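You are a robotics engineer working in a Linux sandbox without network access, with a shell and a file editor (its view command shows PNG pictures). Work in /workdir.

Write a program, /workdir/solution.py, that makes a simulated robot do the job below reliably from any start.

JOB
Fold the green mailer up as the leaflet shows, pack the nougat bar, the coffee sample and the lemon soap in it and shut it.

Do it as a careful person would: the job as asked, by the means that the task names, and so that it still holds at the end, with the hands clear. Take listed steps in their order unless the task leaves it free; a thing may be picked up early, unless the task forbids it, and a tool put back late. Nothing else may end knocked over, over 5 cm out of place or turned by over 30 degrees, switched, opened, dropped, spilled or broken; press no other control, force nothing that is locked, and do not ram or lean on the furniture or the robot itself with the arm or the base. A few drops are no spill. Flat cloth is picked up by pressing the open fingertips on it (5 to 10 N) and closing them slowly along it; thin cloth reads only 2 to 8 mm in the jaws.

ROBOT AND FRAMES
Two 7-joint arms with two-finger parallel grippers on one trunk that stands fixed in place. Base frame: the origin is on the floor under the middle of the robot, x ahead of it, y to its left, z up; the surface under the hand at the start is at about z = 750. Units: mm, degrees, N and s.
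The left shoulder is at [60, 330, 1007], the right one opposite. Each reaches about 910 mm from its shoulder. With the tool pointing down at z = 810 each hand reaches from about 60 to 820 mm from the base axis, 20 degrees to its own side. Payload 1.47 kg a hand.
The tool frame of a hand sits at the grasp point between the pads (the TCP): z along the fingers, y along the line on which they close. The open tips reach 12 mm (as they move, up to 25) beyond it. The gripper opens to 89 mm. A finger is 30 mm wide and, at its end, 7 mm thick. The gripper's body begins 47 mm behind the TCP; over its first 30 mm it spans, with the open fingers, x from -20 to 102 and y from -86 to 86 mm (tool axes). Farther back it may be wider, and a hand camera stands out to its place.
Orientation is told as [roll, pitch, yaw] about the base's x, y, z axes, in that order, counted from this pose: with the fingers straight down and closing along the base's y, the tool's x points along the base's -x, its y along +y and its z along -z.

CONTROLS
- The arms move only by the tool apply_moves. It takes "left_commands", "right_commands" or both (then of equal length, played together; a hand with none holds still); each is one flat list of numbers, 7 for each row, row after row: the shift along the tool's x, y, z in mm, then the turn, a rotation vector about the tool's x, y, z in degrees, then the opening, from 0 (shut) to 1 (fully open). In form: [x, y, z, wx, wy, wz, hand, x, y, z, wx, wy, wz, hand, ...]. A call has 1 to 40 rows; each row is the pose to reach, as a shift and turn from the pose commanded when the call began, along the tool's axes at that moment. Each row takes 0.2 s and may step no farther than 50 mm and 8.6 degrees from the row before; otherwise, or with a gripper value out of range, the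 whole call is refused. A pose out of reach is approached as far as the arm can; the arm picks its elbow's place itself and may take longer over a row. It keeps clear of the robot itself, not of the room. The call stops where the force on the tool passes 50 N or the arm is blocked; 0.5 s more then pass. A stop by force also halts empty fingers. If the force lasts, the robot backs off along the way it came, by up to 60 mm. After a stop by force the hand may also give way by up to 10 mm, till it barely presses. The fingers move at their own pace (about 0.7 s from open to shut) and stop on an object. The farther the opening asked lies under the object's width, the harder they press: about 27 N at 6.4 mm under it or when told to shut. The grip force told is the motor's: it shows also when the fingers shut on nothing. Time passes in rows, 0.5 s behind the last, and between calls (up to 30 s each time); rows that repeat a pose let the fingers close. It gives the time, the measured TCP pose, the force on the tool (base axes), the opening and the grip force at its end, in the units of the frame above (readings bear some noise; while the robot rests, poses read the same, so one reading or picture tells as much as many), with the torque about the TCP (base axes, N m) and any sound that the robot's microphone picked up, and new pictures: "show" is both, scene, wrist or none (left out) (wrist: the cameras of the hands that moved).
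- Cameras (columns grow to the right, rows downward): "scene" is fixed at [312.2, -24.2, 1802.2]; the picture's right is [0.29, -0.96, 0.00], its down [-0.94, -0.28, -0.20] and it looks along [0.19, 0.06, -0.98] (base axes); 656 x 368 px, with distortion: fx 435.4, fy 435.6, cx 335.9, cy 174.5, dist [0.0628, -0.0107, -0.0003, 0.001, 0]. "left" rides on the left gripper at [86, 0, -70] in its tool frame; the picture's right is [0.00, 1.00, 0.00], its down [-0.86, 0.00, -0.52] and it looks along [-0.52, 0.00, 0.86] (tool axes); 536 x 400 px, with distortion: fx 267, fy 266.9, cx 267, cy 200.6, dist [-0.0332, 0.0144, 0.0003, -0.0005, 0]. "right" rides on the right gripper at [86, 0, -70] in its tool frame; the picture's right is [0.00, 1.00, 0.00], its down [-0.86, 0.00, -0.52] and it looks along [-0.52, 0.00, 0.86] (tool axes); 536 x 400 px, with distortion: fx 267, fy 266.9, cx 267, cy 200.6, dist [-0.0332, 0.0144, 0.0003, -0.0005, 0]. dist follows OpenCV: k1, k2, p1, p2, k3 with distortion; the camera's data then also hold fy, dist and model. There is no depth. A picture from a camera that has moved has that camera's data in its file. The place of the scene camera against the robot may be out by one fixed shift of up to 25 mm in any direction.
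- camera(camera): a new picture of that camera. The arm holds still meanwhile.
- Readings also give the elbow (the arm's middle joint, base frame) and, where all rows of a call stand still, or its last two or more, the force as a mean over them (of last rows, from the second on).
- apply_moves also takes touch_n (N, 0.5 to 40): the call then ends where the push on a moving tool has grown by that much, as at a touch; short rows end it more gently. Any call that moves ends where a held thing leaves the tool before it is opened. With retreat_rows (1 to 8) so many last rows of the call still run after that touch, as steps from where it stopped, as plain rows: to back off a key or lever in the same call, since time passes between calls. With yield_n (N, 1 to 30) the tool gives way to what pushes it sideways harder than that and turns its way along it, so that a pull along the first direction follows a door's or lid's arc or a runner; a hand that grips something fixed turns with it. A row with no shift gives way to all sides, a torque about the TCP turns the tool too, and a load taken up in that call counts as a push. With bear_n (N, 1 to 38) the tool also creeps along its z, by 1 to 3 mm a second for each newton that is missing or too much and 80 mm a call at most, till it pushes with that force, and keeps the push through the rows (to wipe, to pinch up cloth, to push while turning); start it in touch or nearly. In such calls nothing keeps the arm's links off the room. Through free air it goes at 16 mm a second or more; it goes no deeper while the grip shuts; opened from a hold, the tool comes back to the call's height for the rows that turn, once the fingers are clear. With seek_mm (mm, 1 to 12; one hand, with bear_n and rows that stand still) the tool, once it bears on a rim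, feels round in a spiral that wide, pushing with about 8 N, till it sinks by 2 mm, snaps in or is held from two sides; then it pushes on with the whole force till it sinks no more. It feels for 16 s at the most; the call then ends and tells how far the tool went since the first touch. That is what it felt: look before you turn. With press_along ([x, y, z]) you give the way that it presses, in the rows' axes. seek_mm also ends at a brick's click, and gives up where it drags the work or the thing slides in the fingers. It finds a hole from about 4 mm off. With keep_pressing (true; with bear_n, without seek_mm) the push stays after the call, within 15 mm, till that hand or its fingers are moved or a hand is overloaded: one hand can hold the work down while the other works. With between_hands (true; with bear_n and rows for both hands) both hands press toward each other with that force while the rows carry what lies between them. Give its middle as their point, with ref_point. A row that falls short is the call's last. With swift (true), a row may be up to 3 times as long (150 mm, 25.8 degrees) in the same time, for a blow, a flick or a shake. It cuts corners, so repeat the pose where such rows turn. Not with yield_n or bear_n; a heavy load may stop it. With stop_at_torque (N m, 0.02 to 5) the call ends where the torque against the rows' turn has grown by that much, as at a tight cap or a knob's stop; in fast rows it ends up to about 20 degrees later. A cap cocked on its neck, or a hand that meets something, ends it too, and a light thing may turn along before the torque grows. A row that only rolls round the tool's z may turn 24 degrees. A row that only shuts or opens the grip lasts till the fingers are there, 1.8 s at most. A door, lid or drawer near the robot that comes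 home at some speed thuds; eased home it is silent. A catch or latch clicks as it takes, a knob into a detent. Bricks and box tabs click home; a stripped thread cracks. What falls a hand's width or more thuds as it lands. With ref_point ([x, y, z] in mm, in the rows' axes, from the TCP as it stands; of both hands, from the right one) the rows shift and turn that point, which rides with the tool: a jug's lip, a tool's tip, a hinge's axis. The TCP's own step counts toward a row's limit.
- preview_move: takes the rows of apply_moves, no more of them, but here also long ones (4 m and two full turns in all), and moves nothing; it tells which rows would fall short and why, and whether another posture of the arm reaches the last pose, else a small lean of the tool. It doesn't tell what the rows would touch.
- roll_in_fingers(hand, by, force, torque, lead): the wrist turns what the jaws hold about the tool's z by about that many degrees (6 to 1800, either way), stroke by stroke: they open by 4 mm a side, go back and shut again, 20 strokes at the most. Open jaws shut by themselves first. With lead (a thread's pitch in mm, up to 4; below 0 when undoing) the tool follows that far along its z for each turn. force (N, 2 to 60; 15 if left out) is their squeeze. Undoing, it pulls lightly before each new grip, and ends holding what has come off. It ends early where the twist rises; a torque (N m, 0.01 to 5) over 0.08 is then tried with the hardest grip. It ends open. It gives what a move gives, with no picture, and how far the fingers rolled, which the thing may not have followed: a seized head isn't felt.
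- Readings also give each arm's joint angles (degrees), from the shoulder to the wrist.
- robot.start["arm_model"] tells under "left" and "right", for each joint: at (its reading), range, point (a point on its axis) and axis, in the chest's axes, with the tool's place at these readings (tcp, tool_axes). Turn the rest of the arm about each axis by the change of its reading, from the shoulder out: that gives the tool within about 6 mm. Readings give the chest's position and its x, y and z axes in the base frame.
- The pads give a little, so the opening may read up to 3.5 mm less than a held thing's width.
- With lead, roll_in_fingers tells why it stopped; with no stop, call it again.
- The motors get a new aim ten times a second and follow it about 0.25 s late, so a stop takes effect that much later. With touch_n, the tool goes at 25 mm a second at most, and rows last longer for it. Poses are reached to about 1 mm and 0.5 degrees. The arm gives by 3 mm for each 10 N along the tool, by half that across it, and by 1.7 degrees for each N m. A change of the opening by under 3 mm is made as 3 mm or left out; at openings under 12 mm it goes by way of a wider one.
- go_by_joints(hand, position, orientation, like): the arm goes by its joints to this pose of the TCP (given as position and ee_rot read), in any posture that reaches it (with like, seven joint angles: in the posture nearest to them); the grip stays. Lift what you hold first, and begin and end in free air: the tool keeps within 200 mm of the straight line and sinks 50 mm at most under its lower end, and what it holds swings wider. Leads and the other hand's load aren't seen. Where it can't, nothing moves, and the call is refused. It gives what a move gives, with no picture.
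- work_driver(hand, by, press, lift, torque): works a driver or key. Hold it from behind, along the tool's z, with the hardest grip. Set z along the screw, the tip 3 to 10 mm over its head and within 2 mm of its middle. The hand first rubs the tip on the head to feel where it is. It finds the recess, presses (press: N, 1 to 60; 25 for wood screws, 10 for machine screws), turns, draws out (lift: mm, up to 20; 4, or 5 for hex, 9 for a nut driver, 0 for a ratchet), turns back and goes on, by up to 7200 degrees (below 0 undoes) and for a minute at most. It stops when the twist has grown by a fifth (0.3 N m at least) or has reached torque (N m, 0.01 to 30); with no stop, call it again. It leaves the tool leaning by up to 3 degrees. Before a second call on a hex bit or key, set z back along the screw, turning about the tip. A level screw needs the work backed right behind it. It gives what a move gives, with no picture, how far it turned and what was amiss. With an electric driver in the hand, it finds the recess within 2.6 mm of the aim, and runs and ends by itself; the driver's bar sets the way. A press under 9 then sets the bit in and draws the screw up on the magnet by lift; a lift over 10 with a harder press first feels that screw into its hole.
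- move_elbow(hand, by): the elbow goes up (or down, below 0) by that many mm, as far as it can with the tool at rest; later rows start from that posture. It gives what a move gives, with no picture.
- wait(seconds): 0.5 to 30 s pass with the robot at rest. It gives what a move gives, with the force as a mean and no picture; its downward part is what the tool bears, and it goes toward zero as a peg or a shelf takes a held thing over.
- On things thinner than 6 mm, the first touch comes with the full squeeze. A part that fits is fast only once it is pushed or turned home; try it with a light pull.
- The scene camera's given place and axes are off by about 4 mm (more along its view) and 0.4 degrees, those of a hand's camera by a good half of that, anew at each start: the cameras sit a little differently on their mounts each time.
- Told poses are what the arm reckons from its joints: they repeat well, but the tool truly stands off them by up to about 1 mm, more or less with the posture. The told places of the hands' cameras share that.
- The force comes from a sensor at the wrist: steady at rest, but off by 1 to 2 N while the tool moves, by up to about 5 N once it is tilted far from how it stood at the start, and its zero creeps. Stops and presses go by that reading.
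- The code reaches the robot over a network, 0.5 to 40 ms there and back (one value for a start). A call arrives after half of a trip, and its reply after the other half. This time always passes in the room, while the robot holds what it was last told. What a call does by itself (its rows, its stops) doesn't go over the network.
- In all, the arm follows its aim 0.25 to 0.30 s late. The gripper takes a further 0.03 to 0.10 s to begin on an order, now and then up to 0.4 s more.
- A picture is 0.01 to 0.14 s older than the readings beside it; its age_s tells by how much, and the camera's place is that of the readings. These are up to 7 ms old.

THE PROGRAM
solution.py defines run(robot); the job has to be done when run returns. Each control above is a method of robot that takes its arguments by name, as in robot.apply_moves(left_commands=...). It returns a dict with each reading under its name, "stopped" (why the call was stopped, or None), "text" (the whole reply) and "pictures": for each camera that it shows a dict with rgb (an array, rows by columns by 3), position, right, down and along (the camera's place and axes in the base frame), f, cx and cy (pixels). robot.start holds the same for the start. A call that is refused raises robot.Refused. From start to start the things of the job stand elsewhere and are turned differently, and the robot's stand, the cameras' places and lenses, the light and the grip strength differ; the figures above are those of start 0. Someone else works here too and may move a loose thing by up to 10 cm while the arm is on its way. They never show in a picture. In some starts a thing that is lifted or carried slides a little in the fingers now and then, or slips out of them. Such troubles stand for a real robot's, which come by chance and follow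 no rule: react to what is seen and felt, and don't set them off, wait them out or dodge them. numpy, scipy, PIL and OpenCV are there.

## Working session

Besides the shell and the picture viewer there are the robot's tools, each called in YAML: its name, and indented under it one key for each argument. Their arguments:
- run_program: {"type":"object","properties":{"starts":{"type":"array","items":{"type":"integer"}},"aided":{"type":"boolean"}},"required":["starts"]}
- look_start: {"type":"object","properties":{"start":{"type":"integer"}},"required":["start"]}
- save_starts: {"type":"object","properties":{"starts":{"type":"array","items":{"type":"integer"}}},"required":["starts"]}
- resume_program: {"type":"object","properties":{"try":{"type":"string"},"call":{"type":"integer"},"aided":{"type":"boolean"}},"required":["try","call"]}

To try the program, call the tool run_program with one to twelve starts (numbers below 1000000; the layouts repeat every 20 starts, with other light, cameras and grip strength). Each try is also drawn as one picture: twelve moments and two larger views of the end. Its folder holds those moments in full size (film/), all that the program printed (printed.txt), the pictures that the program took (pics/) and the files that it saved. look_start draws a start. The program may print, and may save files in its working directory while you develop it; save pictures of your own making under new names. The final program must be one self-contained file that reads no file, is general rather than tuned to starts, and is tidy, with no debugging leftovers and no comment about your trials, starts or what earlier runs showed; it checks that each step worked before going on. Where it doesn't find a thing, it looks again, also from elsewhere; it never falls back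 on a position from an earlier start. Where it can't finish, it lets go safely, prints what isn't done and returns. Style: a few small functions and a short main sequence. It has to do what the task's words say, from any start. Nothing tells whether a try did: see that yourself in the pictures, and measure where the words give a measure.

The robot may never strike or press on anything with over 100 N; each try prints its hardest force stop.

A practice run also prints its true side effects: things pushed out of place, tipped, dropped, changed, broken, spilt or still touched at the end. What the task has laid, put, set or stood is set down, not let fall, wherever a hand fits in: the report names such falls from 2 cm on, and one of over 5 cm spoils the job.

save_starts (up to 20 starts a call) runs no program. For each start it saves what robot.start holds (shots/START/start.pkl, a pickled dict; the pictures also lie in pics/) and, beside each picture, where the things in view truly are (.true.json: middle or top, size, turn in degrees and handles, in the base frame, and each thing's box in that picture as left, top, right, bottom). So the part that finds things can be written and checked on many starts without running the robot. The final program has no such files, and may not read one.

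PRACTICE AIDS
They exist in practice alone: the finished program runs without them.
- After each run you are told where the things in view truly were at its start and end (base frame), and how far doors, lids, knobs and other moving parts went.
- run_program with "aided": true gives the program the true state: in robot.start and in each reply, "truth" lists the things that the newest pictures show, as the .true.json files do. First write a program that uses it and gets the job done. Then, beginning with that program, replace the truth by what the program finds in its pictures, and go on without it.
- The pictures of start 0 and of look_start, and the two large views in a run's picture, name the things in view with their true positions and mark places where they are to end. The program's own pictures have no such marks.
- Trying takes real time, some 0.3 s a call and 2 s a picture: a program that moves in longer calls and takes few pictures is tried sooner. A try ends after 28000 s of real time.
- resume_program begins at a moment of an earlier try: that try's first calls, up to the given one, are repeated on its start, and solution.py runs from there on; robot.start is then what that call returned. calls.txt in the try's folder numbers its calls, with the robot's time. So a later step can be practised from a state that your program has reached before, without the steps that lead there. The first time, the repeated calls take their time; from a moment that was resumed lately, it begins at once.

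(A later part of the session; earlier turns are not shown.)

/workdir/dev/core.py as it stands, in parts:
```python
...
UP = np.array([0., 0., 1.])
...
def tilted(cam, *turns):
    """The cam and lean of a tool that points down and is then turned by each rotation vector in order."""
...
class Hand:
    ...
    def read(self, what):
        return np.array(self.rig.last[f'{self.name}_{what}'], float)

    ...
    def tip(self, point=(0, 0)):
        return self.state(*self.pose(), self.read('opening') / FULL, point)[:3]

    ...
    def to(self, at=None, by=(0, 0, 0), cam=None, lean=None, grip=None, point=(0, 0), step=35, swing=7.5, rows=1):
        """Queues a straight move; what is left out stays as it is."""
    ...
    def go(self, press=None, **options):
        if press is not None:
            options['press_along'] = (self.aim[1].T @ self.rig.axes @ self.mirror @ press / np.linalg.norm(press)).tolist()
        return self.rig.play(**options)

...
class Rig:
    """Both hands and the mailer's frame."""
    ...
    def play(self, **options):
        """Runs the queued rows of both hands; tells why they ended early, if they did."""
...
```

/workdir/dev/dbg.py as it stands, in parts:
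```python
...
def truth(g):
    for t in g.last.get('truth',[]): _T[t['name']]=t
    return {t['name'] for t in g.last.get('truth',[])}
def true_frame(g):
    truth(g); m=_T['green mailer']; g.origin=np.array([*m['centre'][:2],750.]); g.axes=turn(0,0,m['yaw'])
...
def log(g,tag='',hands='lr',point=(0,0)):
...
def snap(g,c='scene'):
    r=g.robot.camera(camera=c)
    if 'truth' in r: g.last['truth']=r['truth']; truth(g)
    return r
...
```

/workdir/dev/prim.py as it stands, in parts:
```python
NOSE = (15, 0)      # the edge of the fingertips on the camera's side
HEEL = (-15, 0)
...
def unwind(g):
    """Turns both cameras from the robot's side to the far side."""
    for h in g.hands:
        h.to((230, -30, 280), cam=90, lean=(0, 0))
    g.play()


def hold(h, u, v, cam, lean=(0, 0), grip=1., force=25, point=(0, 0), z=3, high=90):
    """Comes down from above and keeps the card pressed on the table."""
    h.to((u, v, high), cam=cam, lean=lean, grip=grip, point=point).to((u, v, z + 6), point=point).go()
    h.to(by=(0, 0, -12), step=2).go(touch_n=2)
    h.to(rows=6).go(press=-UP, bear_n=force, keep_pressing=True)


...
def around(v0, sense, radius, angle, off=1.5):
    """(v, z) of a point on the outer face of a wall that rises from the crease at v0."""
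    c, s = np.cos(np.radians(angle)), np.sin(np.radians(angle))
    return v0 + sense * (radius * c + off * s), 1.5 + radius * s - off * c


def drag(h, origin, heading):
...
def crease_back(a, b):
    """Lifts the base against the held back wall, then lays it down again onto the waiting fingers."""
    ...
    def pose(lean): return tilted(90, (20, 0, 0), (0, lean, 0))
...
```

```bash
cd /workdir && cat dev/core.py dev/prim.py dev/e6.py
```

```text
import re

import cv2
import numpy as np
from scipy.spatial.transform import Rotation as Rot

UP = np.array([0., 0., 1.])
DOWN_AXES = np.diag([-1., 1., -1.])
FULL = 88.8


class Failed(Exception):
    """A step that could not be done."""


def turn(*rotvec):
    return Rot.from_rotvec(rotvec, degrees=True).as_matrix()


def attitude(A):
    """Heading of the camera side and lean of the top, for tool axes in a hand's own frame."""
    top = -A[:, 2]
    lean = top[:2] * np.degrees(np.arccos(min(1, top[2]))) / max(np.hypot(*top[:2]), 1e-9)
    x = turn(lean[1], -lean[0], 0) @ A[:, 0]
    return np.degrees(np.arctan2(x[1], x[0])), lean


def tilted(cam, *turns):
    """The cam and lean of a tool that points down and is then turned by each rotation vector in order."""
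    A = turn(0, 0, cam) @ np.diag([1., -1., -1.])
    for rotvec in turns:
        A = turn(*rotvec) @ A
    heading, lean = attitude(A)
    return dict(cam=cam + (heading - cam + 180) % 360 - 180, lean=list(lean))


def tip_length(grip):
    """How far the fingertips reach beyond the TCP."""
    return np.interp(grip * FULL, [0, 8, 18, 31, 44, 58, 71.3, 80, 89],
                     [24.5, 25, 25.2, 24.8, 23.8, 21.6, 18.4, 15.7, 12])


def on_tip(point, grip):
    """Tool coordinates of a fingertip point: (x, which finger: -1, 1, or 0 for midway)."""
    return np.array([point[0], point[1] * (grip * FULL / 2 + 3.2), tip_length(grip)])


class Hand:
    """One arm, steered in the mailer's frame (u to the hand's own side, v toward the lid, z above the table).

    A pose is a place for a point of the fingertips, the heading of the camera side (0 outward, 90 toward
    the lid), the lean of the tool's top toward u and v, and the grip.
    """

    def __init__(self, rig, name):
        self.rig, self.name, self.side = rig, name, 1 if name == 'right' else -1
        self.mirror = np.diag([self.side, 1., 1.])
        self.flip = np.diag([1., self.side, 1.])
        self.grip = min(1., self.read('opening') / FULL)
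        self.rows, self.unsure, self.holding = [], False, False
        self.aim = self.pose()

    def read(self, what):
        return np.array(self.rig.last[f'{self.name}_{what}'], float)

    def pose(self):
        return self.read('position'), Rot.from_euler('xyz', self.read('ee_rot'), degrees=True).as_matrix() @ DOWN_AXES

    def force(self):
        return self.mirror @ self.rig.axes.T @ self.read('ft_force')

    def state(self, p, R, grip, point):
        A = self.mirror @ self.rig.axes.T @ R @ self.flip
        at = self.mirror @ self.rig.axes.T @ (p - self.rig.origin) + A @ on_tip(point, grip)
        cam, lean = attitude(A)
        cut = -70 - self.side * self.rig.heading()
        return np.r_[at, (cam - cut) % 360 + cut, lean]

    def tip(self, point=(0, 0)):
        return self.state(*self.pose(), self.read('opening') / FULL, point)[:3]

    def placed(self, q, grip, point):
        A = turn(-q[5], q[4], 0) @ turn(0, 0, q[3]) @ np.diag([1., -1., -1.])
        p = q[:3] - A @ on_tip(point, grip)
        return self.rig.origin + self.rig.axes @ self.mirror @ p, self.rig.axes @ self.mirror @ A @ self.flip

    def to(self, at=None, by=(0, 0, 0), cam=None, lean=None, grip=None, point=(0, 0), step=35, swing=7.5, rows=1):
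        """Queues a straight move; what is left out stays as it is."""
        p, R, grip0 = self.rows[-1] if self.rows else (*self.aim, self.grip)
        grip = grip0 if grip is None else grip
        a = self.state(p, R, grip0, point)
        b = a.copy()
        for i, x in enumerate([*(at or [None] * 3), cam, *(lean or [None] * 2)]):
            b[i] = a[i] if x is None else x
        b[:3] += by
        angle = np.linalg.norm(b[3:] - a[3:])
        n = int(np.ceil(max(rows, np.linalg.norm(b[:3] - a[:3]) / step, angle / swing) - 1e-6))
        for k in np.arange(1, n + 1) / n:
            between = grip0 + k * (grip - grip0)
            self.rows.append((*self.placed(a + k * (b - a), between, point), between))
        return self

    def go(self, press=None, **options):
        if press is not None:
            options['press_along'] = (self.aim[1].T @ self.rig.axes @ self.mirror @ press / np.linalg.norm(press)).tolist()
        return self.rig.play(**options)

    def bridge(self, row):
        """Three rows from where the hand stopped to a row of its way."""
        (p0, R0), (p, R, grip) = self.aim, row
        rest = Rot.from_matrix(R0.T @ R).as_rotvec(degrees=True)
        return [(p0 + k * (p - p0), R0 @ turn(*k * rest), grip) for k in (1 / 3, 2 / 3, 1)]

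    def commands(self, rows):
        p0, R0 = self.aim
        return [float(x) for p, R, grip in rows
                for x in (*R0.T @ (p - p0), *Rot.from_matrix(R0.T @ R).as_rotvec(degrees=True), np.clip(grip, 0, 1))]


class Rig:
    """Both hands and the mailer's frame."""

    def __init__(self, robot):
        self.robot, self.last = robot, robot.start
        self.origin, self.axes = np.array([450., 0., 750.]), turn(0, 0, -90)
        self.left, self.right = Hand(self, 'left'), Hand(self, 'right')
        self.hands = self.left, self.right

    def heading(self):
        return np.degrees(np.arctan2(self.axes[1, 1], self.axes[0, 1]))

    def play(self, **options):
        """Runs the queued rows of both hands; tells why they ended early, if they did."""
        todo = {h: h.rows for h in self.hands if h.rows}
        n, i = max(map(len, todo.values())), 0
        for h in todo:
            todo[h], h.rows = h.rows + h.rows[-1:] * (n - len(h.rows)), []
        while i < n:
            rows = {h: todo[h][i:i + 40] for h in todo}
            self.last = self.robot.apply_moves(**{h.name + '_commands': h.commands(rows[h]) for h in rows}, **options)
            why = self.last['stopped'] or ('out of reach' if 'out of reach' in self.last['text'] else None)
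            for h in rows:
                *h.aim, h.grip = rows[h][-1]
                loaded = np.linalg.norm(h.force()) > 3
                if why or 'bear_n' in options or (h.unsure and not loaded):
                    h.aim, h.unsure = h.pose(), loaded
            if why and 'left the tool' in why and not any(h.holding for h in rows):
                i += int(re.search(r'row (\d+)', why).group(1))
                todo = {h: h.bridge(todo[h][min(i, n) - 1]) + todo[h][i:] for h in todo}
                n, i = max(map(len, todo.values())), 0
            elif why:
                return why
            else:
                i += 40

NOSE = (15, 0)      # the edge of the fingertips on the camera's side
HEEL = (-15, 0)
FIRST, SECOND = (15, 1), (15, -1)


def unwind(g):
    """Turns both cameras from the robot's side to the far side."""
    for h in g.hands:
        h.to((230, -30, 280), cam=90, lean=(0, 0))
    g.play()


def hold(h, u, v, cam, lean=(0, 0), grip=1., force=25, point=(0, 0), z=3, high=90):
    """Comes down from above and keeps the card pressed on the table."""
    h.to((u, v, high), cam=cam, lean=lean, grip=grip, point=point).to((u, v, z + 6), point=point).go()
    h.to(by=(0, 0, -12), step=2).go(touch_n=2)
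    h.to(rows=6).go(press=-UP, bear_n=force, keep_pressing=True)


def let_go(h, z=90):
    h.to(by=(0, 0, 8), step=4).to((None, None, z)).go()


def lift_edge(h, edge, cam, grip=.5, push=4):
    """Raises a flat edge a little: one finger lifts it by friction, the other then takes it over lower down."""
    g = h.rig
    d = np.array([np.cos(np.radians(cam)), np.sin(np.radians(cam)), 0])
    e = np.cross(d, UP)
    w = grip * FULL / 2 + 3.2
    start = np.r_[edge, 0] + w * e - 9 * d
    roll = np.degrees(np.arcsin(5.5 / w)) * -e[:2]
    h.to([*start[:2], 60], cam=cam + 7, lean=(0, 0), grip=grip, point=FIRST).to([*start[:2], 6], point=FIRST).go()
    h.to(by=(0, 0, -11), step=2).go(touch_n=2)
    while h.force() @ d > -2.5 and (h.tip(FIRST) - start) @ d < 20:
        h.to(rows=3).go(press=d, bear_n=push)
    log(g,'edge',h.name[0],FIRST)
    h.to(by=13 * UP, lean=list(roll), point=FIRST, step=2, swing=3).go(press=d, bear_n=push)
    h.to(cam=cam, point=FIRST, swing=3).to(cam=cam - 7, point=SECOND, swing=3).go(press=d, bear_n=push); log(g,'second',h.name[0],SECOND)
    return d, roll


def scoop(h, edge, cam):
    d, roll = lift_edge(h, edge, cam)
    h.to(by=15 * UP + 4 * d, lean=list(roll - 25 * d[:2]), point=SECOND, step=2, swing=3).go(press=d, bear_n=4)
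    h.to(by=5 * UP + 2 * d, cam=cam, lean=list(-45 * d[:2]), point=SECOND, swing=3).go(); log(h.rig,'flat',h.name[0],NOSE)


def around(v0, sense, radius, angle, off=1.5):
    """(v, z) of a point on the outer face of a wall that rises from the crease at v0."""
    c, s = np.cos(np.radians(angle)), np.sin(np.radians(angle))
    return v0 + sense * (radius * c + off * s), 1.5 + radius * s - off * c


def drag(h, origin, heading):
    g = h.rig
    hold(h, 0, 0, 90, force=12); log(g,'hold')
    goal = h.mirror @ g.axes.T @ (origin - g.origin)
    h.to([*goal[:2], None], cam=90 + h.side * (heading - g.heading()), step=8, swing=4).go(press=-UP, bear_n=12); log(g,'drag')
    let_go(h)
    g.origin, g.axes = origin, turn(0, 0, heading - 90)


def crease_back(a, b):
    """Lifts the base against the held back wall, then lays it down again onto the waiting fingers."""
    g = a.rig
    hold(b, 0, 106, 90, lean=(0, 12), force=20, point=NOSE); log(g,'hold')
    scoop(a, (0, -114), 90)
    a.to((0, -100, 26), point=NOSE, step=4)
    for t in (15, 30, 45, 60, 72, 85):
        a.to((0, *around(59, -1, 150, t)), point=NOSE, step=10)
    a.go(); log(g,'tilt','lr',NOSE)
    for t in (70, 50, 30):
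        a.to((0, *around(59, -1, 150, t)), point=NOSE, step=20)
    a.to((55, -100, 23), grip=.3, point=NOSE, step=20).go(); log(g,'down','lr',NOSE)
    let_go(b, 70); log(g,'free')
    b.to((35, *around(59, -1, 62, 60, -3)), lean=(0, 0), grip=.8, point=HEEL)
    for t in (45, 30, 15):
        b.to((35, *around(59, -1, 62, t, -2)), point=HEEL, step=6)
    b.go(); log(g,'rock')
    b.to((35, -3, 0), point=HEEL, step=3).go(touch_n=10); log(g,'rock')
    b.to(rows=6).go(press=-UP, bear_n=30, keep_pressing=True); log(g,'hold')


def raise_front(a):
    g = a.rig
    a.to((58, -82, 25), point=NOSE, step=3)
    for t in (70, 90, 105, 120):
        a.to((62, *around(-59, -1, 42, t)), lean=(8, -40), point=NOSE, step=5)
    a.go(); log(g,'front','r',NOSE)
    a.to((62, *around(-59, -1, 42, 135)), point=NOSE, step=3).to((62, *around(-59, -1, 42, 150)), point=NOSE, step=3).go(touch_n=8); log(g,'front','lr',NOSE)
    for t in (120, 100, 80, 50):
        a.to((62, *around(-59, -1, 44, t)), point=NOSE, step=10)
    a.to((62, -115, 110), point=NOSE).go(); log(g,'off','r')


def raise_back(a):
    g = a.rig
    def at(t): return 68, *around(59, 1, 76, t, 1.5 + 6.5 * np.sin(np.radians(t)) + 15 * abs(np.cos(np.radians(t))))
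    a.to((210, -60, 130), cam=180, lean=(30, 0), grip=0).to((190, 135, 70), lean=(65, 0)).to((150, *at(35)[1:])).to(at(35), step=15).go(); log(g,'under','r')
    for ts in((50,70,90),(105,120),(130,),(140,)):
        for t in ts:
            a.to(at(t), step=8)
        a.go(); log(g,'up','r')
    for t in (120, 100, 80, 55):
        a.to(at(t), step=15)
    a.to(by=(100, 0, 10)).go(); log(g,'off','r')


def fold_ear(h, sense, end=143):
    g = h.rig
    def at(t): return 90 + 42 * np.cos(np.radians(t)), sense * (72 - 42 * np.sin(np.radians(t))), 25
    h.to((175, sense * 105, 90), cam=180, lean=(30, 0), grip=0).to((175, sense * 105, 25)).to(at(-40)).go()
    for t in np.linspace(-20, end, 9):
        h.to(at(t), step=6)
    h.go(); log(g,'ear',h.name[0])
    for t in np.linspace(end, 45, 5):
        h.to(at(t), step=10)
    h.to((175, sense * 30, 70)).go(); log(g,'off',h.name[0])


def on_flap(outer, inner, radius):
    """(u, z) on the outer face of the inner wall, for the outer wall's angle and the bend of its top."""
    def along(t): return np.array([np.cos(np.radians(t)), np.sin(np.radians(t))])
    return (93.2, 1.5) + 58.2 * along(outer) + 6.6 * along(outer + inner / 2) + radius * along(outer + inner) + 1.5 * along(outer + inner - 90)


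def crease_side(h):
    g = h.rig
    lift_edge(h, (213, 0), 180)
    h.to(by=(-4, 0, 8), lean=(0, 0), point=SECOND, step=2, swing=3).go(); log(g,'buckle',h.name[0],SECOND)
    for t in (30, 45, 60, 75, 88):
        u, z = on_flap(0, t, 56) - (0, 11)
        h.to((u, 0 if t > 30 else None, z), cam=180, point=NOSE if t > 30 else SECOND, step=4, swing=3)
    h.go(); log(g,f'fold{t}',h.name[0],NOSE)
    h.to((185, 0, 36), point=NOSE, step=10).to((215, 0, 25), point=NOSE, step=10).to((230, 0, 70), point=NOSE).go(); log(g,'off',h.name[0],NOSE)


def close_side(h):
    g = h.rig
    def pose(lean): return tilted(90, (20, 0, 0), (0, lean, 0))
    h.to((225, 0, 70), grip=0, **pose(35)).to((215, 0, 25))
    for i, (outer, inner, lean, width) in enumerate(((0, 42, 40, 0), (0, 62, 40, 0), (8, 78, 45, 0), (25, 80, 50, 30), (45, 80, 54, 58), (62, 82, 54, 62), (78, 85, 45, 59), (86, 95, 33, 57),
                                      (88, 112, 18, 50), (90, 135, 5, 38), (90, 158, 0, 24))):
        u, z = on_flap(outer, inner, 42 if inner < 130 else 38)
        h.to((u - 3.2 * np.cos(np.radians(lean)), 0, z + 3.2 * np.sin(np.radians(lean))), grip=width / FULL, point=(0, INNER), step=6, **pose(lean))
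        if i not in (1,3):
            why=h.go(touch_n=20) if i>6 else h.go(); log(g,f'{outer},{inner}',h.name[0],(0,INNER))
            if why: snap(g,'left'); snap(g,'right'); return
    h.to((89.9, 0, 25), grip=14 / FULL, rows=5).to(grip=0, rows=3).go(); log(g,'pinch',h.name[0]); print(g.last['text'][-900:].replace('\n',';'))


INNER = -1
def run(robot):
    g=Rig(robot); L,R=g.hands
    truth(g)
    if robot.start['clock']<1:
        unwind(g); true_frame(g)
        drag(L,np.array([410.,0,750]),0); true_frame(g)
    true_frame(g); crease_back(R,L); true_frame(g)
    raise_front(R)
    let_go(L,130); L.to((185,0,130),cam=0,lean=(15,0))
    hold(L,185,0,0,lean=(15,0),force=30,point=NOSE); log(g,'hold'); true_frame(g)
    raise_back(R)
    fold_ear(R,1); fold_ear(R,-1)
    let_go(L,130); hold(L,55,0,0,lean=(10,0),grip=.7,point=NOSE,high=130); log(g,'hold'); true_frame(g)
    raise_side(R); close_side(R)
    snap(g,'right'); snap(g,'left')
```

```bash
cd /workdir && cat dev/dbg.py dev/model.py dev/clear.py dev/geo.py dev/mock.py dev/B dev/L
```

```text
# ---- dev only
import builtins
np.set_printoptions(suppress=True,linewidth=200)
_L=open('log.txt','w')
def print(*a): builtins.print(*a,file=_L,flush=True)
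_T={}
def truth(g):
    for t in g.last.get('truth',[]): _T[t['name']]=t
    return {t['name'] for t in g.last.get('truth',[])}
def true_frame(g):
    truth(g); m=_T['green mailer']; g.origin=np.array([*m['centre'][:2],750.]); g.axes=turn(0,0,m['yaw'])
def ang(n): return _T['green mailer '+n]['now']
def f3(a,d=0): return ' '.join(f'{x:.{d}f}' for x in a)
def log(g,tag='',hands='lr',point=(0,0)):
    r=g.last; o=f'{tag:8s}{r["clock"]:.0f}s'; seen=truth(g)
    for h in g.hands:
        if h.name[0] in hands: o+=f' |{h.name[0]} {f3(h.tip(point),1)} F {f3(h.force(),1)}'
    d=gap(*[(*h.pose(),h.read('opening')/FULL) for h in g.hands])
    if d<25: o+=f' GAP{d:.0f}'
    o+=' | '+' '.join(''.join(w[0] for w in k[13:].split())+f'={t["now"]:.0f}'+('' if k in seen else '?') for k,t in sorted(_T.items()) if 'now' in t and abs(t['now'])>1.5)
    m=_T.get('green mailer')
    if m:
        c=g.axes.T@(np.array(m['centre'])-g.origin); y=(m['yaw']+90-g.heading()+180)%360-180
        if np.hypot(*c[:2])>1.5 or abs(y)>.9 or m['tilt']>.9 or c[2]>2.5: o+=f' BOX {f3(c)} y{y:.0f} t{m["tilt"]:.0f}'
    if r.get('stopped'): o+=' STOP:'+r['stopped'][11:60].replace('the force on the tool changed by as much as was asked','touch')
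    print(o,' '.join(l for l in r['text'].split('\n') if 'reach' in l or 'sound' in l or 'clear' in l or 'heard' in l)[:200])
def snap(g,c='scene'):
    r=g.robot.camera(camera=c)
    if 'truth' in r: g.last['truth']=r['truth']; truth(g)
    return r
def wait(g,s): g.last=g.robot.wait(seconds=s)
_play=Rig.play
def _play2(g,**k):
    w=_play(g,**k); truth(g)
    if w and 'changed by as much' not in w:
        import sys; f=sys._getframe(1)
        while f.f_code.co_name in('go',): f=f.f_back
        print('!!',f.f_code.co_name,f.f_lineno,g.last['clock'],w[:110])
    return w
Rig.play=_play2


def panel_table():
    """The blank, flat: name -> (parent, a point of the crease, the way out over it, outline), measured in u and v."""
    def both(half): return half + [(-u, v) for u, v in half[::-1]]
    table = {'base': (None, None, None, both([(93, -59), (93, 59)])),
             'front': ('base', (0, -59), (0, -1), both([(0, -105), (7, -108), (10, -115), (90, -115), (90, -59)])),
             'back': ('base', (0, 59), (0, 1), both([(90, 59), (90, 117)])),
             'lid': ('back', (0, 117), (0, 1), both([(81, 117), (81, 232.6)])),
             'tuck': ('lid', (0, 232.6), (0, 1), both([(75, 232.6), (75, 262), (70, 276), (56, 282)]))}
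    ear = [(90, 61), (142, 61), (142, 99), (120, 112), (90, 115)]
    flaps = {'front ear': ('front', 90, [(u, -v) for u, v in ear]), 'back ear': ('back', 90, ear),
             'outer': ('base', 93.2, [(93.2, -57), (151.4, -57), (151.4, 57), (93.2, 57)]),
             'top': ('{} outer', 151.4, [(151.4, -57), (158, -55), (158, 55), (151.4, 57)]),
             'inner': ('{} top', 158, [(158, -55), (211.5, -53), (211.5, 53), (158, 55)]),
             'wing': ('lid', 81, [(81, 120), (95, 125), (106, 134), (117, 149), (129, 168), (129, 206), (81, 225)])}
    for side, s in (('left', -1), ('right', 1)):
        for name, (parent, crease, outline) in flaps.items():
            table[f'{side} {name}'] = parent.format(side), (s * crease, 0), (s, 0), [(s * u, v) for u, v in outline]
    return table


PANELS = panel_table()


def folded(angles):
    """Each panel's rotation and shift from the flat blank, for crease angles given by the panels' names."""
    frames = {'base': (np.eye(3), np.array([0, 0, 1.5]))}
    for name, (parent, point, out, _) in PANELS.items():
        if parent:
            R, t = frames[parent]
            Q = turn(*np.cross([*out, 0], UP) * angles.get(name, angles.get(name.split(' ', 1)[-1], 0)))
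            frames[name] = R @ Q, t + R @ (np.eye(3) - Q) @ [*point, 0]
    return frames
"""clearance of a gripper pose against the folded mailer (right hand frame)"""
import sys
for f in('core','geo','model'): exec(open(f'/workdir/dev/{f}.py').read())
def polydist(P,poly):
    poly=np.array(poly,float); a=poly; b=np.roll(poly,-1,0); d=b-a
    t=np.clip(((P[:,None]-a)*d).sum(2)/np.maximum((d*d).sum(1),1e-9),0,1)
    D=np.linalg.norm(P[:,None]-a-t[...,None]*d,axis=2).min(1)
    y=P[:,1:2]; c=((a[:,1]>y)!=(b[:,1]>y))&(P[:,:1]<a[:,0]+(y-a[:,1])*d[:,0]/np.where(d[:,1]==0,1,d[:,1]))
    return np.where(c.sum(1)%2==1,0,D)
def pts(at,cam,lean,grip,point=(0,0)):
    A=turn(-lean[1],lean[0],0)@turn(0,0,cam)@np.diag([1.,-1,-1]); p=np.array(at,float)-A@on_tip(point,grip)
    G=gripper_points(grip*88.8); return p+G@A.T,tip_length(grip)-G[:,2]
def clear(angles,at,cam,lean,grip=0,point=(0,0),skip=(),lim=6,frm=0):
    P,s=pts(at,cam,lean,grip,point); out=[]
    if P[s>15,2].min()<lim: out.append(f'table {P[s>15,2].min():.0f}')
    for n,(R,t) in folded(angles).items():
        if any(k in n for k in skip): m=s>40
        else: m=s>=frm
        Q=(P[m]-t)@R; d=np.hypot(polydist(Q[:,:2],PANELS[n][3]),Q[:,2])-1.5
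        if d.min()<lim:
            ins=(polydist(Q[:,:2],PANELS[n][3])==0)&(abs(Q[:,2])<60); z=Q[ins,2]
            pen=min(z.max(),-z.min()) if len(z) and z.max()>0>z.min() else 0
            out.append(f'{n} {d.min():.0f}'+(f' pen{pen:.0f}' if pen else '')+f' @{s[m][d.argmin()]:.0f}')
    return '; '.join(out)
from scipy.spatial import cKDTree
def tipz(op): return float(np.interp(op,[0,8,18,31,44,58,71.3,80,89],[24.5,25,25.2,24.8,23.8,21.6,18.4,15.7,12]))
def _box(x,y,z,s=7):
    g=[np.linspace(a,c,max(2,int(abs(c-a)/s)+1)) for a,c in(x,y,z)]
    G=np.stack(np.meshgrid(*g,indexing='ij'),-1); m=np.ones(G.shape[:3],bool); m[1:-1,1:-1,1:-1]=False
    return G[m]
_GC={}
def gripper_points(op):
    op=round(op/4)*4
    if op in _GC: return _GC[op]
    t=tipz(op); h=op/2; P=[]
    ey,ez=np.interp(op,[0,44,89],[52,72,86]),np.interp(op,[0,44,89],[-38,-50,-68])
    for s in(1,-1):
        P+=[_box((-15,15),(s*h,s*(h+6.5)),(t-12,t),4),_box((-15,15),(s*h,s*(h+12.5)),(t-38,t-12),5),_box((-15,15),(s*h,s*(h+16)),(t-52,t-38))]
        for k in np.linspace(0,1,8): P.append(np.array([[x,s*((h+16)*(1-k)+ey*k),(t-44)*(1-k)+ez*k] for x in(-7,7)]))
        for k in np.linspace(0,1,6): P.append(np.array([[x,s*(50*(1-k)+ey*k),-85*(1-k)+ez*k] for x in(-7,7)]))
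    for z in np.arange(-44,-151,-9):
        k=(-z-44)/106; P.append(_box((-22-16*k,30+8*k),(-54+8*k*k,54-8*k*k),(z,z)) if z==-44 else _box((-22-16*k,30+8*k),(-54+8*k*k,54-8*k*k),(z,z-1),9))
    a=np.linspace(0,2*np.pi,28)
    for z in np.arange(-150,-290,-12): r=39 if z>-190 else 48; P.append(np.c_[r*np.cos(a),r*np.sin(a),z+0*a])
    P+=[_box((72,108),(-16,16),(-100,-62)),_box((-55,-25),(-28,28),(-120,-84)),np.linspace([38,0,-122],[80,0,-92],8)]
    _GC[op]=np.vstack(P); return _GC[op]
def cloud(p,R,g): return p+gripper_points(g*88.8)@R.T
def gap(a,c):
    return cKDTree(cloud(*a)).query(cloud(*c),distance_upper_bound=80)[0].min()
"""python3 dev/mock.py [start]: dry run of solution.py: hand-hand gap, table and reach warnings"""
import sys,pickle,os,json,glob
sys.path.insert(0,'/workdir/dev')
import numpy as np
from scipy.spatial.transform import Rotation as Rot
import ik
os.chdir('/tmp'); S={}; exec(open('/workdir/solution.py').read(),S)
D=np.diag([-1.,1,-1])
class Mock:
    Refused=Exception
    def __init__(s,n):
        s.start=pickle.load(open(f'/workdir/shots/{n}/start.pkl','rb')); s.r=dict(s.start); s.n=0
        T={}
        for f in glob.glob(f'/workdir/shots/{n}/pics/*.true.json'):
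            t=json.load(open(f))
            for x in (t if isinstance(t,list) else t['things']): T[x['name']]=x
        s.r['truth']=s.start['truth']=list(T.values()); s.r['text']=''; s.r['stopped']=None
        s.P={h:[np.array(s.r[h+'_position']),Rot.from_euler('xyz',s.r[h+'_ee_rot'],degrees=True).as_matrix()@D,1.] for h in('left','right')}
        s.q={h:s.r[h+'_joint angles'] for h in s.P}
    def apply_moves(s,**k):
        C={h:np.reshape(k[h+'_commands'],(-1,7)) for h in s.P if h+'_commands' in k}; P0={h:list(s.P[h]) for h in C}; s.n+=1
        W={'gap':99,'table':99,'reach':0}
        for h in C:
            d=np.diff(np.vstack([np.zeros(7),C[h]]),axis=0); Q=Rot.from_rotvec(np.vstack([np.zeros(3),C[h][:,3:6]]),degrees=True)
            if np.linalg.norm(d[:,:3],axis=1).max()>50 or np.degrees((Q[:-1].inv()*Q[1:]).magnitude()).max()>8.6: print('REFUSED',s.n)
        n=len(C[list(C)[0]])
        for i in range(n):
            for h in C:
                p,R,_=P0[h]; c=C[h][i]; s.P[h]=[p+R@c[:3],R@Rot.from_rotvec(c[3:6],degrees=True).as_matrix(),c[6]]
                if i%2==0 or i==n-1:
                    s.q[h],e,_=ik.ik(h,*s.P[h][:2],s.q[h],n=15); W['reach']=max(W['reach'],e)
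                    c=S['cloud'](*s.P[h]); far=(c-s.P[h][0])@s.P[h][1][:,2]<-15; W['table']=min(W['table'],c[far,2].min()-750)
            if i%2==0 or i==n-1: W['gap']=min(W['gap'],S['gap'](s.P['left'],s.P['right']))
        for h in C:
            s.r[h+'_position']=s.P[h][0].tolist(); s.r[h+'_ee_rot']=Rot.from_matrix(s.P[h][1]@D).as_euler('xyz',degrees=True).tolist(); s.r[h+'_opening']=s.P[h][2]*88.8
        if W['gap']<15 or W['table']<6 or W['reach']>2:
            f=sys._getframe(1)
            while f.f_code.co_name in('play','go','_play2'): f=f.f_back
            print(s.n,f.f_code.co_name,open('/workdir/solution.py').read().split('\n')[f.f_lineno-1].strip()[:70],{k:round(v) for k,v in W.items()})
        s.r['stopped']='stopped in row 1: touch' if 'touch_n' in k else None
        for h in C: s.r[h+'_ft_force']=(-k['bear_n']*(P0[h][1]@k.get('press_along',[0,0,1]))).tolist() if 'bear_n' in k else [0,0,0]
        return dict(s.r)
    def camera(s,camera): return {'pictures':s.start['pictures']}
    def wait(s,seconds): return dict(s.r)
for n in sys.argv[1:] or [19]:
    m=Mock(n); S['run'](m); print('start',n,'calls',m.n)
#!/bin/bash
cd /workdir; cat dev/core.py dev/geo.py dev/dbg.py $(for f in "$@"; do echo dev/$f.py; done) > solution.py; python3 -m py_compile solution.py
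#!/bin/bash
d=$(ls -d /workdir/runs/*|tail -1); date; echo $d; cut -c1-${1:-250} $d/log.txt | grep -v "^\(chest\|left_\|right_\)"
```

View /workdir/start0/pics/000_scene.png

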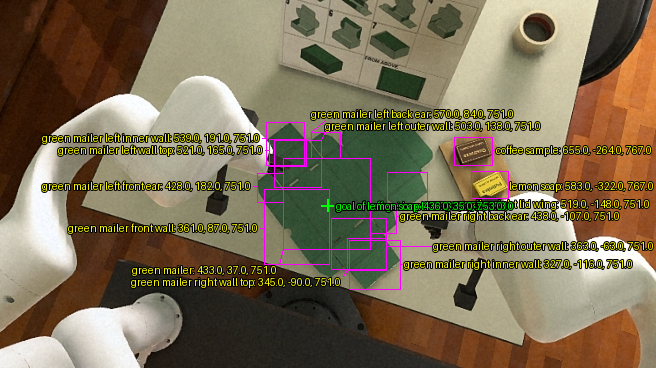

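```bash
cd /workdir && cut -c1-220 runs/026_start19/log.txt | grep -v "^\(chest\|left_\|right_\)" | head -70; echo; cut -c1-220 runs/028_start19/log.txt | head -30; ls runs/028_start19 runs/028_start19/*/
```

```text
hold    12s |l -0.7 0.6 2.8 F 2.8 -2.8 12.5 |r 236.5 -40.1 280.0 F 0.1 0.1 -0.1 |  
drag    13s |l -6.6 -22.9 2.4 F 1.0 3.0 10.1 |r 236.5 -40.0 279.9 F -0.1 0.1 -0.2 |  BOX 4 -19 1 y-2 t0 
hold    20s |l -2.3 93.3 5.2 F 3.8 -5.5 19.8 |r 233.0 -11.6 280.2 F -0.1 0.2 0.0 |  BOX 2 2 2 y0 t0 
flat    35s |r 2.2 -101.3 22.0 F -1.5 -1.1 -0.9 | bw=9 fw=3 BOX 2 5 11 y0 t9 
tilt    41s |l -3.1 110.9 2.8 F 1.6 -1.1 19.3 |r 0.0 44.1 151.5 F -0.9 -1.7 -1.1 GAP24 | bw=80 fw=4 l=2 BOX 2 56 62 y0 t82 
down    44s |l -3.1 110.8 2.6 F 1.6 -1.1 19.0 |r 54.9 -100.0 23.9 F -1.0 -0.2 0.0 | bw=33 BOX 2 14 35 y0 t34 
free    45s |l -0.4 91.9 58.4 F 0.2 0.0 0.2 |r 54.8 -110.5 13.2 F -1.0 -0.1 -0.1 | bw=32 BOX 2 13 34 y0 t33 
rock    48s |l 35.1 15.3 19.0 F -0.1 -0.0 0.3 |r 54.8 -110.5 13.2 F -1.0 -0.4 -0.1 | bw=32 BOX 2 4 13 y0 t11 
rock    50s |l 34.1 15.1 12.5 F 0.5 0.8 4.4 |r 55.5 -111.1 11.9 F -0.6 -1.4 -1.7 | bw=32 fw=5 BOX 2 5 11 y1 t9 STOP:row 7 (left hand): the force on the tool changed  
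hold    52s |l 32.5 15.4 1.8 F 5.0 -6.9 29.2 |r 56.1 -111.5 11.2 F 0.7 -1.5 -4.1 | bw=32 fw=27 BOX 3 6 1 y1 t0 
front   57s |r 61.5 -40.3 41.5 F -0.7 -3.8 3.1 | bw=31 fw=110 BOX 2 5 1 y1 t0 
front   59s |l 35.0 29.3 1.7 F 4.0 -1.5 28.5 |r 61.2 -25.5 31.8 F -0.9 -4.1 1.0 | bw=31 fw=135 lfe=-2 rfe=-2 BOX 2 5 1 y1 t0 STOP:row 8 (right hand): the force on the tool changed 
off     62s |r 62.1 -125.8 99.7 F -0.7 -0.1 -0.2 | bw=31 fw=70 BOX 2 5 1 y1 t0 
hold    72s |l 170.2 0.8 6.0 F 2.1 -9.4 29.5 |r 62.4 -125.7 99.6 F -0.8 -0.1 -0.2 | bw=31 fw=70 BOX 1 3 2 y1 t0 
under   78s |r 71.1 132.6 30.6 F 4.5 -0.9 0.7 | bw=31 fw=70? low=2 lwt=2 rbe=-3 BOX 0 1 13 y0 t5 
up      81s |r 68.3 68.5 77.6 F -1.9 3.3 -0.5 | bw=92 fw=70? liw=3 low=2 lwt=2 rbe=5 BOX -0 -2 19 y-1 t7 
up      83s |r 69.5 35.4 74.7 F -0.0 2.7 -0.2 | bw=114 fw=70? liw=2 low=2 lwt=2 BOX 2 -12 17 y-4 t6 
up      84s |r 69.3 24.9 70.7 F 0.5 3.1 0.3 | bw=121 fw=70? low=2 BOX 3 -12 12 y-4 t5 
up      85s |r 70.5 14.8 64.8 F 2.0 4.0 1.1 | bw=129 fw=70? lbe=-2 low=2 rlw=-6 BOX 2 -15 10 y-4 t4 
off     88s |r 167.2 116.2 63.9 F -0.8 -0.7 0.2 | bw=129? fw=70? BOX 2 -15 2 y-4 t0 
ear     97s |r 57.6 47.4 25.0 F 4.6 -0.9 1.4 | bw=66 fw=70? low=2 rbe=157 rlw=92 row=-2 BOX -6 5 10 y1 t4 
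off     100s |r 174.4 30.9 69.2 F -0.2 -0.2 -0.1 | bw=66? fw=70? rbe=81 rlw=46 BOX -4 3 2 y1 t0 
ear     109s |r 57.0 -45.8 25.0 F 0.6 0.7 0.7 | bw=66? fw=58 rbe=81 rfe=158 rlw=46? BOX -4 4 2 y1 t0 
off     112s |r 175.7 -29.7 69.9 F -0.4 0.0 0.0 | bw=66? fw=58? rbe=81 rfe=81 rlw=46? BOX -4 4 2 y1 t0 
hold    120s |l 39.7 1.0 4.2 F 5.7 -5.1 25.0 |r 175.5 -29.7 69.7 F -0.3 0.0 -0.2 | bw=59 fw=56 rbe=81 rfe=81 rlw=46? BOX -3 4 1 y1 t0 
flat    133s |r 205.3 1.3 22.7 F 1.0 -0.6 -0.6 | bw=59 fw=56 rbe=81 rfe=81 riw=5 rlw=46? row=9 rwt=6 
side    139s |r 66.7 0.6 93.4 F 1.3 0.2 -0.2 | bw=58 fw=56 rbe=110 rfe=109 riw=7 rlw=46 row=101 rwt=9 
off     141s |r 199.9 -0.5 99.8 F -0.9 -0.1 0.1 | bw=57 fw=56 rbe=81 rfe=81 rlw=46? row=48 
35,10   145s |r 174.3 0.2 70.8 F -1.1 -0.4 -0.1 | bw=57 fw=56 rbe=81 rfe=81 rlw=46? row=48 
88,50   150s |r 61.3 0.5 97.2 F 0.9 0.1 0.1 | bw=56 fw=57 rbe=116 rfe=116 riw=11 rlw=46? row=103 rwt=13 
92,90   152s |r 39.0 0.7 69.1 F -2.6 0.1 6.5 | bw=56 fw=56 rbe=132 rfe=132 riw=22 rlw=46? row=108 rwt=46 
92,112  153s |r 27.5 2.2 63.7 F -6.5 -11.3 31.0 GAP16 | bw=57 fw=55 rbe=135 rfe=139 riw=43 rlw=46? row=110 rwt=34 
!! close_side 367 154.0 stopped in row 1 (left hand): the force on the tool passed its limit at 50 N (the readings are from after the 
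92,135  154s |r 31.9 6.0 62.2 F 1.2 1.2 3.3 GAP14 | bw=54 fw=56 rbe=145 rfe=147 riw=36 rlw=46? row=112 rwt=39 BOX -0 8 2 y1 t0 STOP:row 1 (left hand): the force on the tool passed i 
91,158  158s |r 51.7 0.0 40.7 F -13.7 2.9 27.2 GAP9 | bw=40 fw=43 rbe=156 rfe=157 riw=38 rlw=46? row=123 rwt=69 BOX 13 4 1 y0 t0 
pinch   160s |r 75.0 0.1 40.4 F -17.5 1.8 29.1 GAP13 | bw=40 fw=42 rbe=156 rfe=157 riw=35 rlw=46? row=122 rwt=72 BOX 16 3 1 y0 t0 
clock: 160.4

start   120s |l 37.2 -2.7 4.3 F 5.8 -5.0 25.0 |r 177.2 -37.3 69.9 F -0.3 0.0 -0.2 | bw=59 fw=56 rbe=81 rfe=81 
edge    126s |r 217.2 25.7 -0.1 F 3.8 0.7 0.1 | bw=59 fw=56 rbe=81 rfe=81 
second  130s |r 216.2 -23.7 1.7 F 5.7 -0.7 0.3 | bw=59 fw=56 rbe=81 rfe=81 riw=3 row=3 rwt=3 
buckle  131s |r 213.4 -24.2 9.5 F 8.5 -1.2 1.7 | bw=59 fw=56 rbe=81 rfe=81 riw=10 rwt=10 
fold88  136s |r 157.1 -0.2 51.3 F 1.4 1.1 0.8 | bw=59 fw=56 rbe=81 rfe=81 riw=74 rlw=46 row=4 rwt=14 
off     138s |r 229.5 0.4 69.8 F -0.2 0.7 -0.4 | bw=59 fw=56 rbe=81 rfe=81 riw=35 rlw=46? row=4? 
0,42    143s |r 192.1 1.4 36.9 F 9.9 -4.9 11.6 | bw=59 fw=56 rbe=81 rfe=81 riw=52 rlw=46? BOX 0 2 1 y0 t0 
8,78    145s |r 157.7 0.0 58.8 F 0.6 0.4 -0.5 | bw=59 fw=56 rbe=81 rfe=81 riw=74 rlw=46 row=11 rwt=11 BOX 0 2 1 y0 t0 
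45,80   147s |r 110.4 -0.4 87.3 F 0.4 -0.7 0.9 | bw=59 fw=56 rbe=81 rfe=81 riw=77 rlw=46 row=45 rwt=11 BOX 0 2 1 y0 t0 
62,82   149s |r 84.0 0.1 87.4 F 0.1 0.1 1.0 | bw=59 fw=56 rbe=81 rfe=81 riw=78 rlw=46 row=63 rwt=11 BOX 0 2 1 y0 t0 
78,85   150s |r 60.1 0.1 81.3 F 0.9 0.2 2.3 | bw=58 fw=56 rbe=83 rfe=83 riw=80 rlw=46 row=79 rwt=9 BOX 0 2 1 y0 t0 
86,95   152s |r 44.2 -0.1 72.4 F -2.0 0.2 9.8 | bw=58 fw=57 rbe=92 rfe=97 riw=84 rlw=46 row=91 rwt=5 BOX 0 2 1 y0 t0 
88,112  154s |r 39.8 1.4 67.4 F 3.1 -0.4 4.8 | bw=59 fw=59 rbe=103 rfe=104 riw=83 rlw=46 row=97 rwt=7 BOX 0 2 1 y0 t0 STOP:row 3 (right hand): the force on the tool changed 
runs/028_start19:
calls.txt
film
film.png
log.txt
pics
printed.txt
solution.py

runs/028_start19/film/:
00_118s.png
01_118s.png
02_125s.png
03_125s.png
04_136s.png
05_136s.png
06_143s.png
07_143s.png
08_150s.png
09_150s.png
10_154s.png
11_154s.png

runs/028_start19/pics/:
088_left.json
088_left.png
089_right.json
089_right.png
090_right.json
090_right.png
091_left.json
091_left.png
```

```bash
cd /workdir && grep -l "fw=15" runs/*/log.txt; for f in $(grep -l "fw=15" runs/*/log.txt); do echo $f; grep "fw=1[3-6]" $f | cut -c1-200 | head -24; done; d=$(dirname $(grep -l "fw=15" runs/*/log.txt | tail -1)); grep -n "def run" -A32 $d/solution.py | cut -c1-230
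```

```text
runs/017_start19/log.txt
runs/017_start19/log.txt
push140 82s |l 68.3 27.8 1.9 F 0.4 -3.4 23.7 |r 35.1 -26.4 31.2 F 0.5 -2.4 3.3 | fw=134 BOX 2 5 1 y2 t0 
push160 94s |l 68.4 28.2 1.9 F 1.5 -2.9 25.4 |r 34.2 -21.1 25.7 F 3.0 -12.2 19.3 | fw=144 lfe=-19 rfe=-19 BOX 2 5 1 y2 t0 
  off   96s |r 35.2 -26.5 31.8 F -0.7 -1.1 1.6 | fw=133 lfe=-6 rfe=-6 BOX 2 5 1 y2 t0 STOP:row 5 (right hand): the held thing left the tool; 
push175 107s |l 69.7 30.2 2.7 F 1.8 -0.6 4.5 |r 32.8 -20.5 24.9 F 1.4 -2.1 6.8 | fw=142 lfe=-19 rfe=-19 BOX 2 8 1 y2 t0 STOP:row 7 (right hand): the force on the tool passed  
push    121s |r 32.4 -21.2 18.8 F 5.0 -16.5 34.9 | fw=148 lfe=-28 rfe=-28 BOX 1 10 1 y2 t0 
held    151s |r 32.7 -17.9 13.5 F 1.3 -4.6 19.1 | fw=159 lfe=-73 rfe=-73 BOX 1 10 1 y3 t0 
190:def run(robot):
191-    g=Rig(robot); L,R=g.hands
192-    op=.5; w=op*FULL/2+3.2; A=(15,w); B=(15,-w); C=(15,0)
193-    if robot.start['clock']<1:
194-        unwind(g); true_frame(g); L.to((0,66,2),lean=(0,10),grip=.9,point=C); R.to((-w,-107,17),cam=78,lean=(-14,-25),grip=op,point=B).go()
195-    g.origin=np.array([439.,8,750]); g.axes=turn(0,0,-84); R.grip=.5; L.grip=.9
196-    R.to(by=(0,-1,0),point=B).to(cam=90,lean=(0,-40),point=B,swing=3).go(); log(g,'flat','r',C)
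197-    R.to((0,-100,21),point=C,step=3).go(); log(g,'deep','r',C)
198-    L.to(lean=(0,-4),point=(15,0),swing=2).go(press=-UP,bear_n=30,keep_pressing=True); log(g,'rock','lr',C)
199-    R.to((0,-76,22),point=C,step=2).go(); log(g,'deep','lr',C)
200-    R.to((0,-108,21),point=C,step=4).go(); log(g,'off','r',C)
201-    L.to(by=(0,0,40)).to((70,20,40),cam=0,lean=(28,0),grip=.5).go(); log(g,'free')
202-    hold(L,70,25,cam=0,lean=(28,0),grip=.5,force=25,point=(15,0)); log(g,'hold')
203-    R.to((35,-108,21),point=C,grip=.25).go()
204-    def arc(a): 
205-        t=np.radians(a); R.to((35,-59-40*np.cos(t)-1.5*np.sin(t),1.5+40*np.sin(t)-1.5*np.cos(t)),lean=(0,np.interp(a,[50,100],[-42,0])),point=C,step=4)
206-    for a in (60,90,120,140,160,175):
207-        for k in range(30,a+1,15): arc(k)
208-        arc(a); R.go(); log(g,f'push{a}','lr',C)
209-        for k in range(a-15,29,-15): arc(k)
210-        R.to((35,-112,21),lean=(0,-42),point=C,step=6).go(); log(g,f'  off','r',C)
211-    for k in range(30,176,15): arc(k)
212-    arc(175); R.go(); log(g,'push','r',C); wait(g,30); log(g,'held','r',C)
213-    for k in range(160,29,-15): arc(k)
214-    R.go(); log(g,'off','r',C); wait(g,30); log(g,'wait','r',C)
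215-    snap(g,'right')
```

```bash
cd /workdir && python3 - <<'E'
import re
s=open('dev/prim.py').read()
i=s.index("    b.to((35, *around(59, -1, 62, 60, -3))"); j=s.index("def on_flap")
new='''    b.to((40, *around(59, -1, 48, 60, -3)), lean=(0, 0), grip=.7, point=HEEL)
    for t in (45, 30, 15):
        b.to((40, *around(59, -1, 48, t, -2)), point=HEEL, step=6)
    b.go(); log(g,'rock')
    b.to((40, 12, 0), point=HEEL, step=3).go(touch_n=12); log(g,'rock')
    b.to(rows=6).go(press=-UP, bear_n=30, keep_pressing=True); log(g,'hold')


def flatten(h, sense, point):
    """Bears on a wall that leans inward until it lies nearly flat, and keeps it there."""
    g = h.rig
    for _ in range(8):
        h.to(rows=20).go(press=np.array([0, -.3 * sense, -1]), bear_n=36, keep_pressing=True); log(g,'press',h.name[0],point)
        if h.tip(point)[2] < 20.5:
            break


def raise_front(a):
    g = a.rig
    a.to((56, -82, 25), point=NOSE, step=3)
    for t in (70, 90, 105):
        a.to((54, *around(-59, -1, 42, t)), lean=(4, -40), point=NOSE, step=5)
    a.to((52, *around(-59, -1, 38, 120, 5)), lean=(0, -45), grip=.4, point=HEEL, step=5)
    a.to((52, *around(-59, -1, 45, 133)), lean=(0, -50), point=HEEL, step=3).go(); log(g,'front','lr',HEEL)
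    flatten(a, -1, HEEL)


def behind(u, radius, angle):
    """Where the middle of the shut fingertips is when they lie against the back wall or the lid from behind."""
    t = np.radians(angle)
    return u, *around(59, 1, radius, angle, 1.5 + 6.5 * np.sin(t) + 15 * abs(np.cos(t)))


def raise_back(b):
    g = b.rig
    b.to(by=(0, 0, 8), step=4).to((60, 40, 110)).to((200, 100, 150), cam=180, lean=(30, 0), grip=0)
    b.to((150, *behind(0, 203, 26)[1:]), lean=(75, 0)).to(behind(58, 203, 26), step=20).go(); log(g,'under','lr')
    for t in (40, 55, 70, 85, 100, 110):
        b.to(behind(58, 203, t), step=18)
    b.go(); log(g,'up','lr')
    b.to((55, *around(59, 1, 175, 110, 8)), lean=(30, 15)).to((50, *around(59, 1, 130, 110, 7)), lean=(10, 25))
    b.to((45, *around(59, 1, 45, 110, 7)), step=15).go(); log(g,'low','lr')
    for t in (120, 133):
        b.to((45, *around(59, 1, 45, t, 5)), step=4)
    b.go(); log(g,'back','lr')
    flatten(b, 1, (0, 0))


def release_walls(a, b):
    g = a.rig
    for t in (150, 135, 120, 105, 90, 70):
        a.to((52, *around(-59, -1, 45, t, 1.5 + max(0, 30 * np.sin(np.radians(130 - t))))), point=HEEL, rows=3)
        b.to((45, *around(59, 1, 45, t, 7)), lean=(10, max(25, 125 - t)), rows=3)
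    g.play(); log(g,'let')
    a.to((120, -120, 130), lean=(0, -20))
    b.to((60, 130, 60)).to((190, 140, 120), lean=(20, 20)).to((200, 40, 150), cam=90, lean=(10, 0))
    g.play(); log(g,'off')


def fold_ear(h, sense, end=160):
    g = h.rig
    def at(t): return (90 + 41 * np.cos(np.radians(t)) + 8 * np.sin(np.radians(t)), sense * (59 - 41 * np.sin(np.radians(t)) + 8 * np.cos(np.radians(t))), 22)
    def lean(t): return np.interp(t, [45, 110], [28, 18]), np.interp(t, [45, 110], [0, -22 if sense > 0 else 8])
    h.to((200, sense * 125, 70), cam=0, lean=(28, 0), grip=0).to((150, sense * 125, 22)).to(at(-70)).go(); log(g,'at',h.name[0])
    for t in np.linspace(-50, end, 12):
        h.to(at(t), lean=lean(t), step=6)
    h.go(); log(g,'ear',h.name[0])
    for t in np.linspace(end, 45, 5):
        h.to(at(t), lean=lean(t), step=10)
    h.to((175, sense * 20, 50)).go(); log(g,'off',h.name[0])


'''
s=s[:i]+new+s[j:]
s=s.replace("tilted(90, (20, 0, 0), (0, lean, 0))","tilted(90, (28, 0, 0), (0, lean, 0))")
s=s.replace("h.to((225, 0, 70), grip=0, **pose(35)).to((215, 0, 25))","h.to((240, -6, 70), grip=0, **pose(35)).to((232, -6, 18))")
s=s.replace("((0, 42, 40, 0), (0, 62, 40, 0)","((0, 42, 55, 0), (0, 62, 45, 0)")
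s=s.replace("np.cos(np.radians(lean)), 0, z + 3.2","np.cos(np.radians(lean)), -6, z + 3.2").replace("h.to((89.9, 0, 25)","h.to((89.9, -6, 25)")
open('dev/prim.py','w').write(s)
E
cat > dev/e6.py <<'E'
def run(robot):
    g=Rig(robot); L,R=g.hands
    truth(g)
    unwind(g); true_frame(g)
    drag(L,np.array([410.,0,750]),0); true_frame(g)
    true_frame(g); crease_back(R,L); true_frame(g)
    raise_front(R); true_frame(g)
    raise_back(L); true_frame(g)
    release_walls(R,L); snap(g); true_frame(g); log(g,'walls')
    L.to((150,-4,150),cam=0,lean=(10,0),grip=.4).go()
    hold(L,45,-4,0,lean=(8,0),grip=.4,point=NOSE,high=130); log(g,'hold'); true_frame(g)
    fold_ear(R,1); fold_ear(R,-1); snap(g)
E
dev/B prim e6 && python3 dev/mock.py 19
```

```text
45 release_walls g.play(); log(g,'off') {'gap': 99, 'table': 42, 'reach': 79}
51 fold_ear h.go(); log(g,'ear',h.name[0]) {'gap': 25, 'table': 48, 'reach': 7}
start 19 calls 55
```

```bash
cd /workdir && python3 - <<'E'
s=open('dev/prim.py').read()
s=s.replace("for t in (150, 135, 120, 105, 90, 70):","for t in (150, 135, 120, 105, 90):").replace(", lean=(10, max(25, 125 - t)), rows=3)",", rows=3)")
s=s.replace("a.to((120, -120, 130), lean=(0, -20))","a.to(by=(0, -25, 10)).to((140, -110, 130), lean=(10, -20))")
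s=s.replace("b.to((60, 130, 60)).to((190, 140, 120), lean=(20, 20)).to((200, 40, 150), cam=90, lean=(10, 0))","b.to((50, 115, 45)).to((200, 125, 70), lean=(20, 10)).to((210, 20, 150), cam=90, lean=(10, 0))")
open('dev/prim.py','w').write(s)
E
dev/B prim e6 && python3 dev/mock.py 19
```

```text
51 fold_ear h.go(); log(g,'ear',h.name[0]) {'gap': 25, 'table': 48, 'reach': 5}
start 19 calls 55
```

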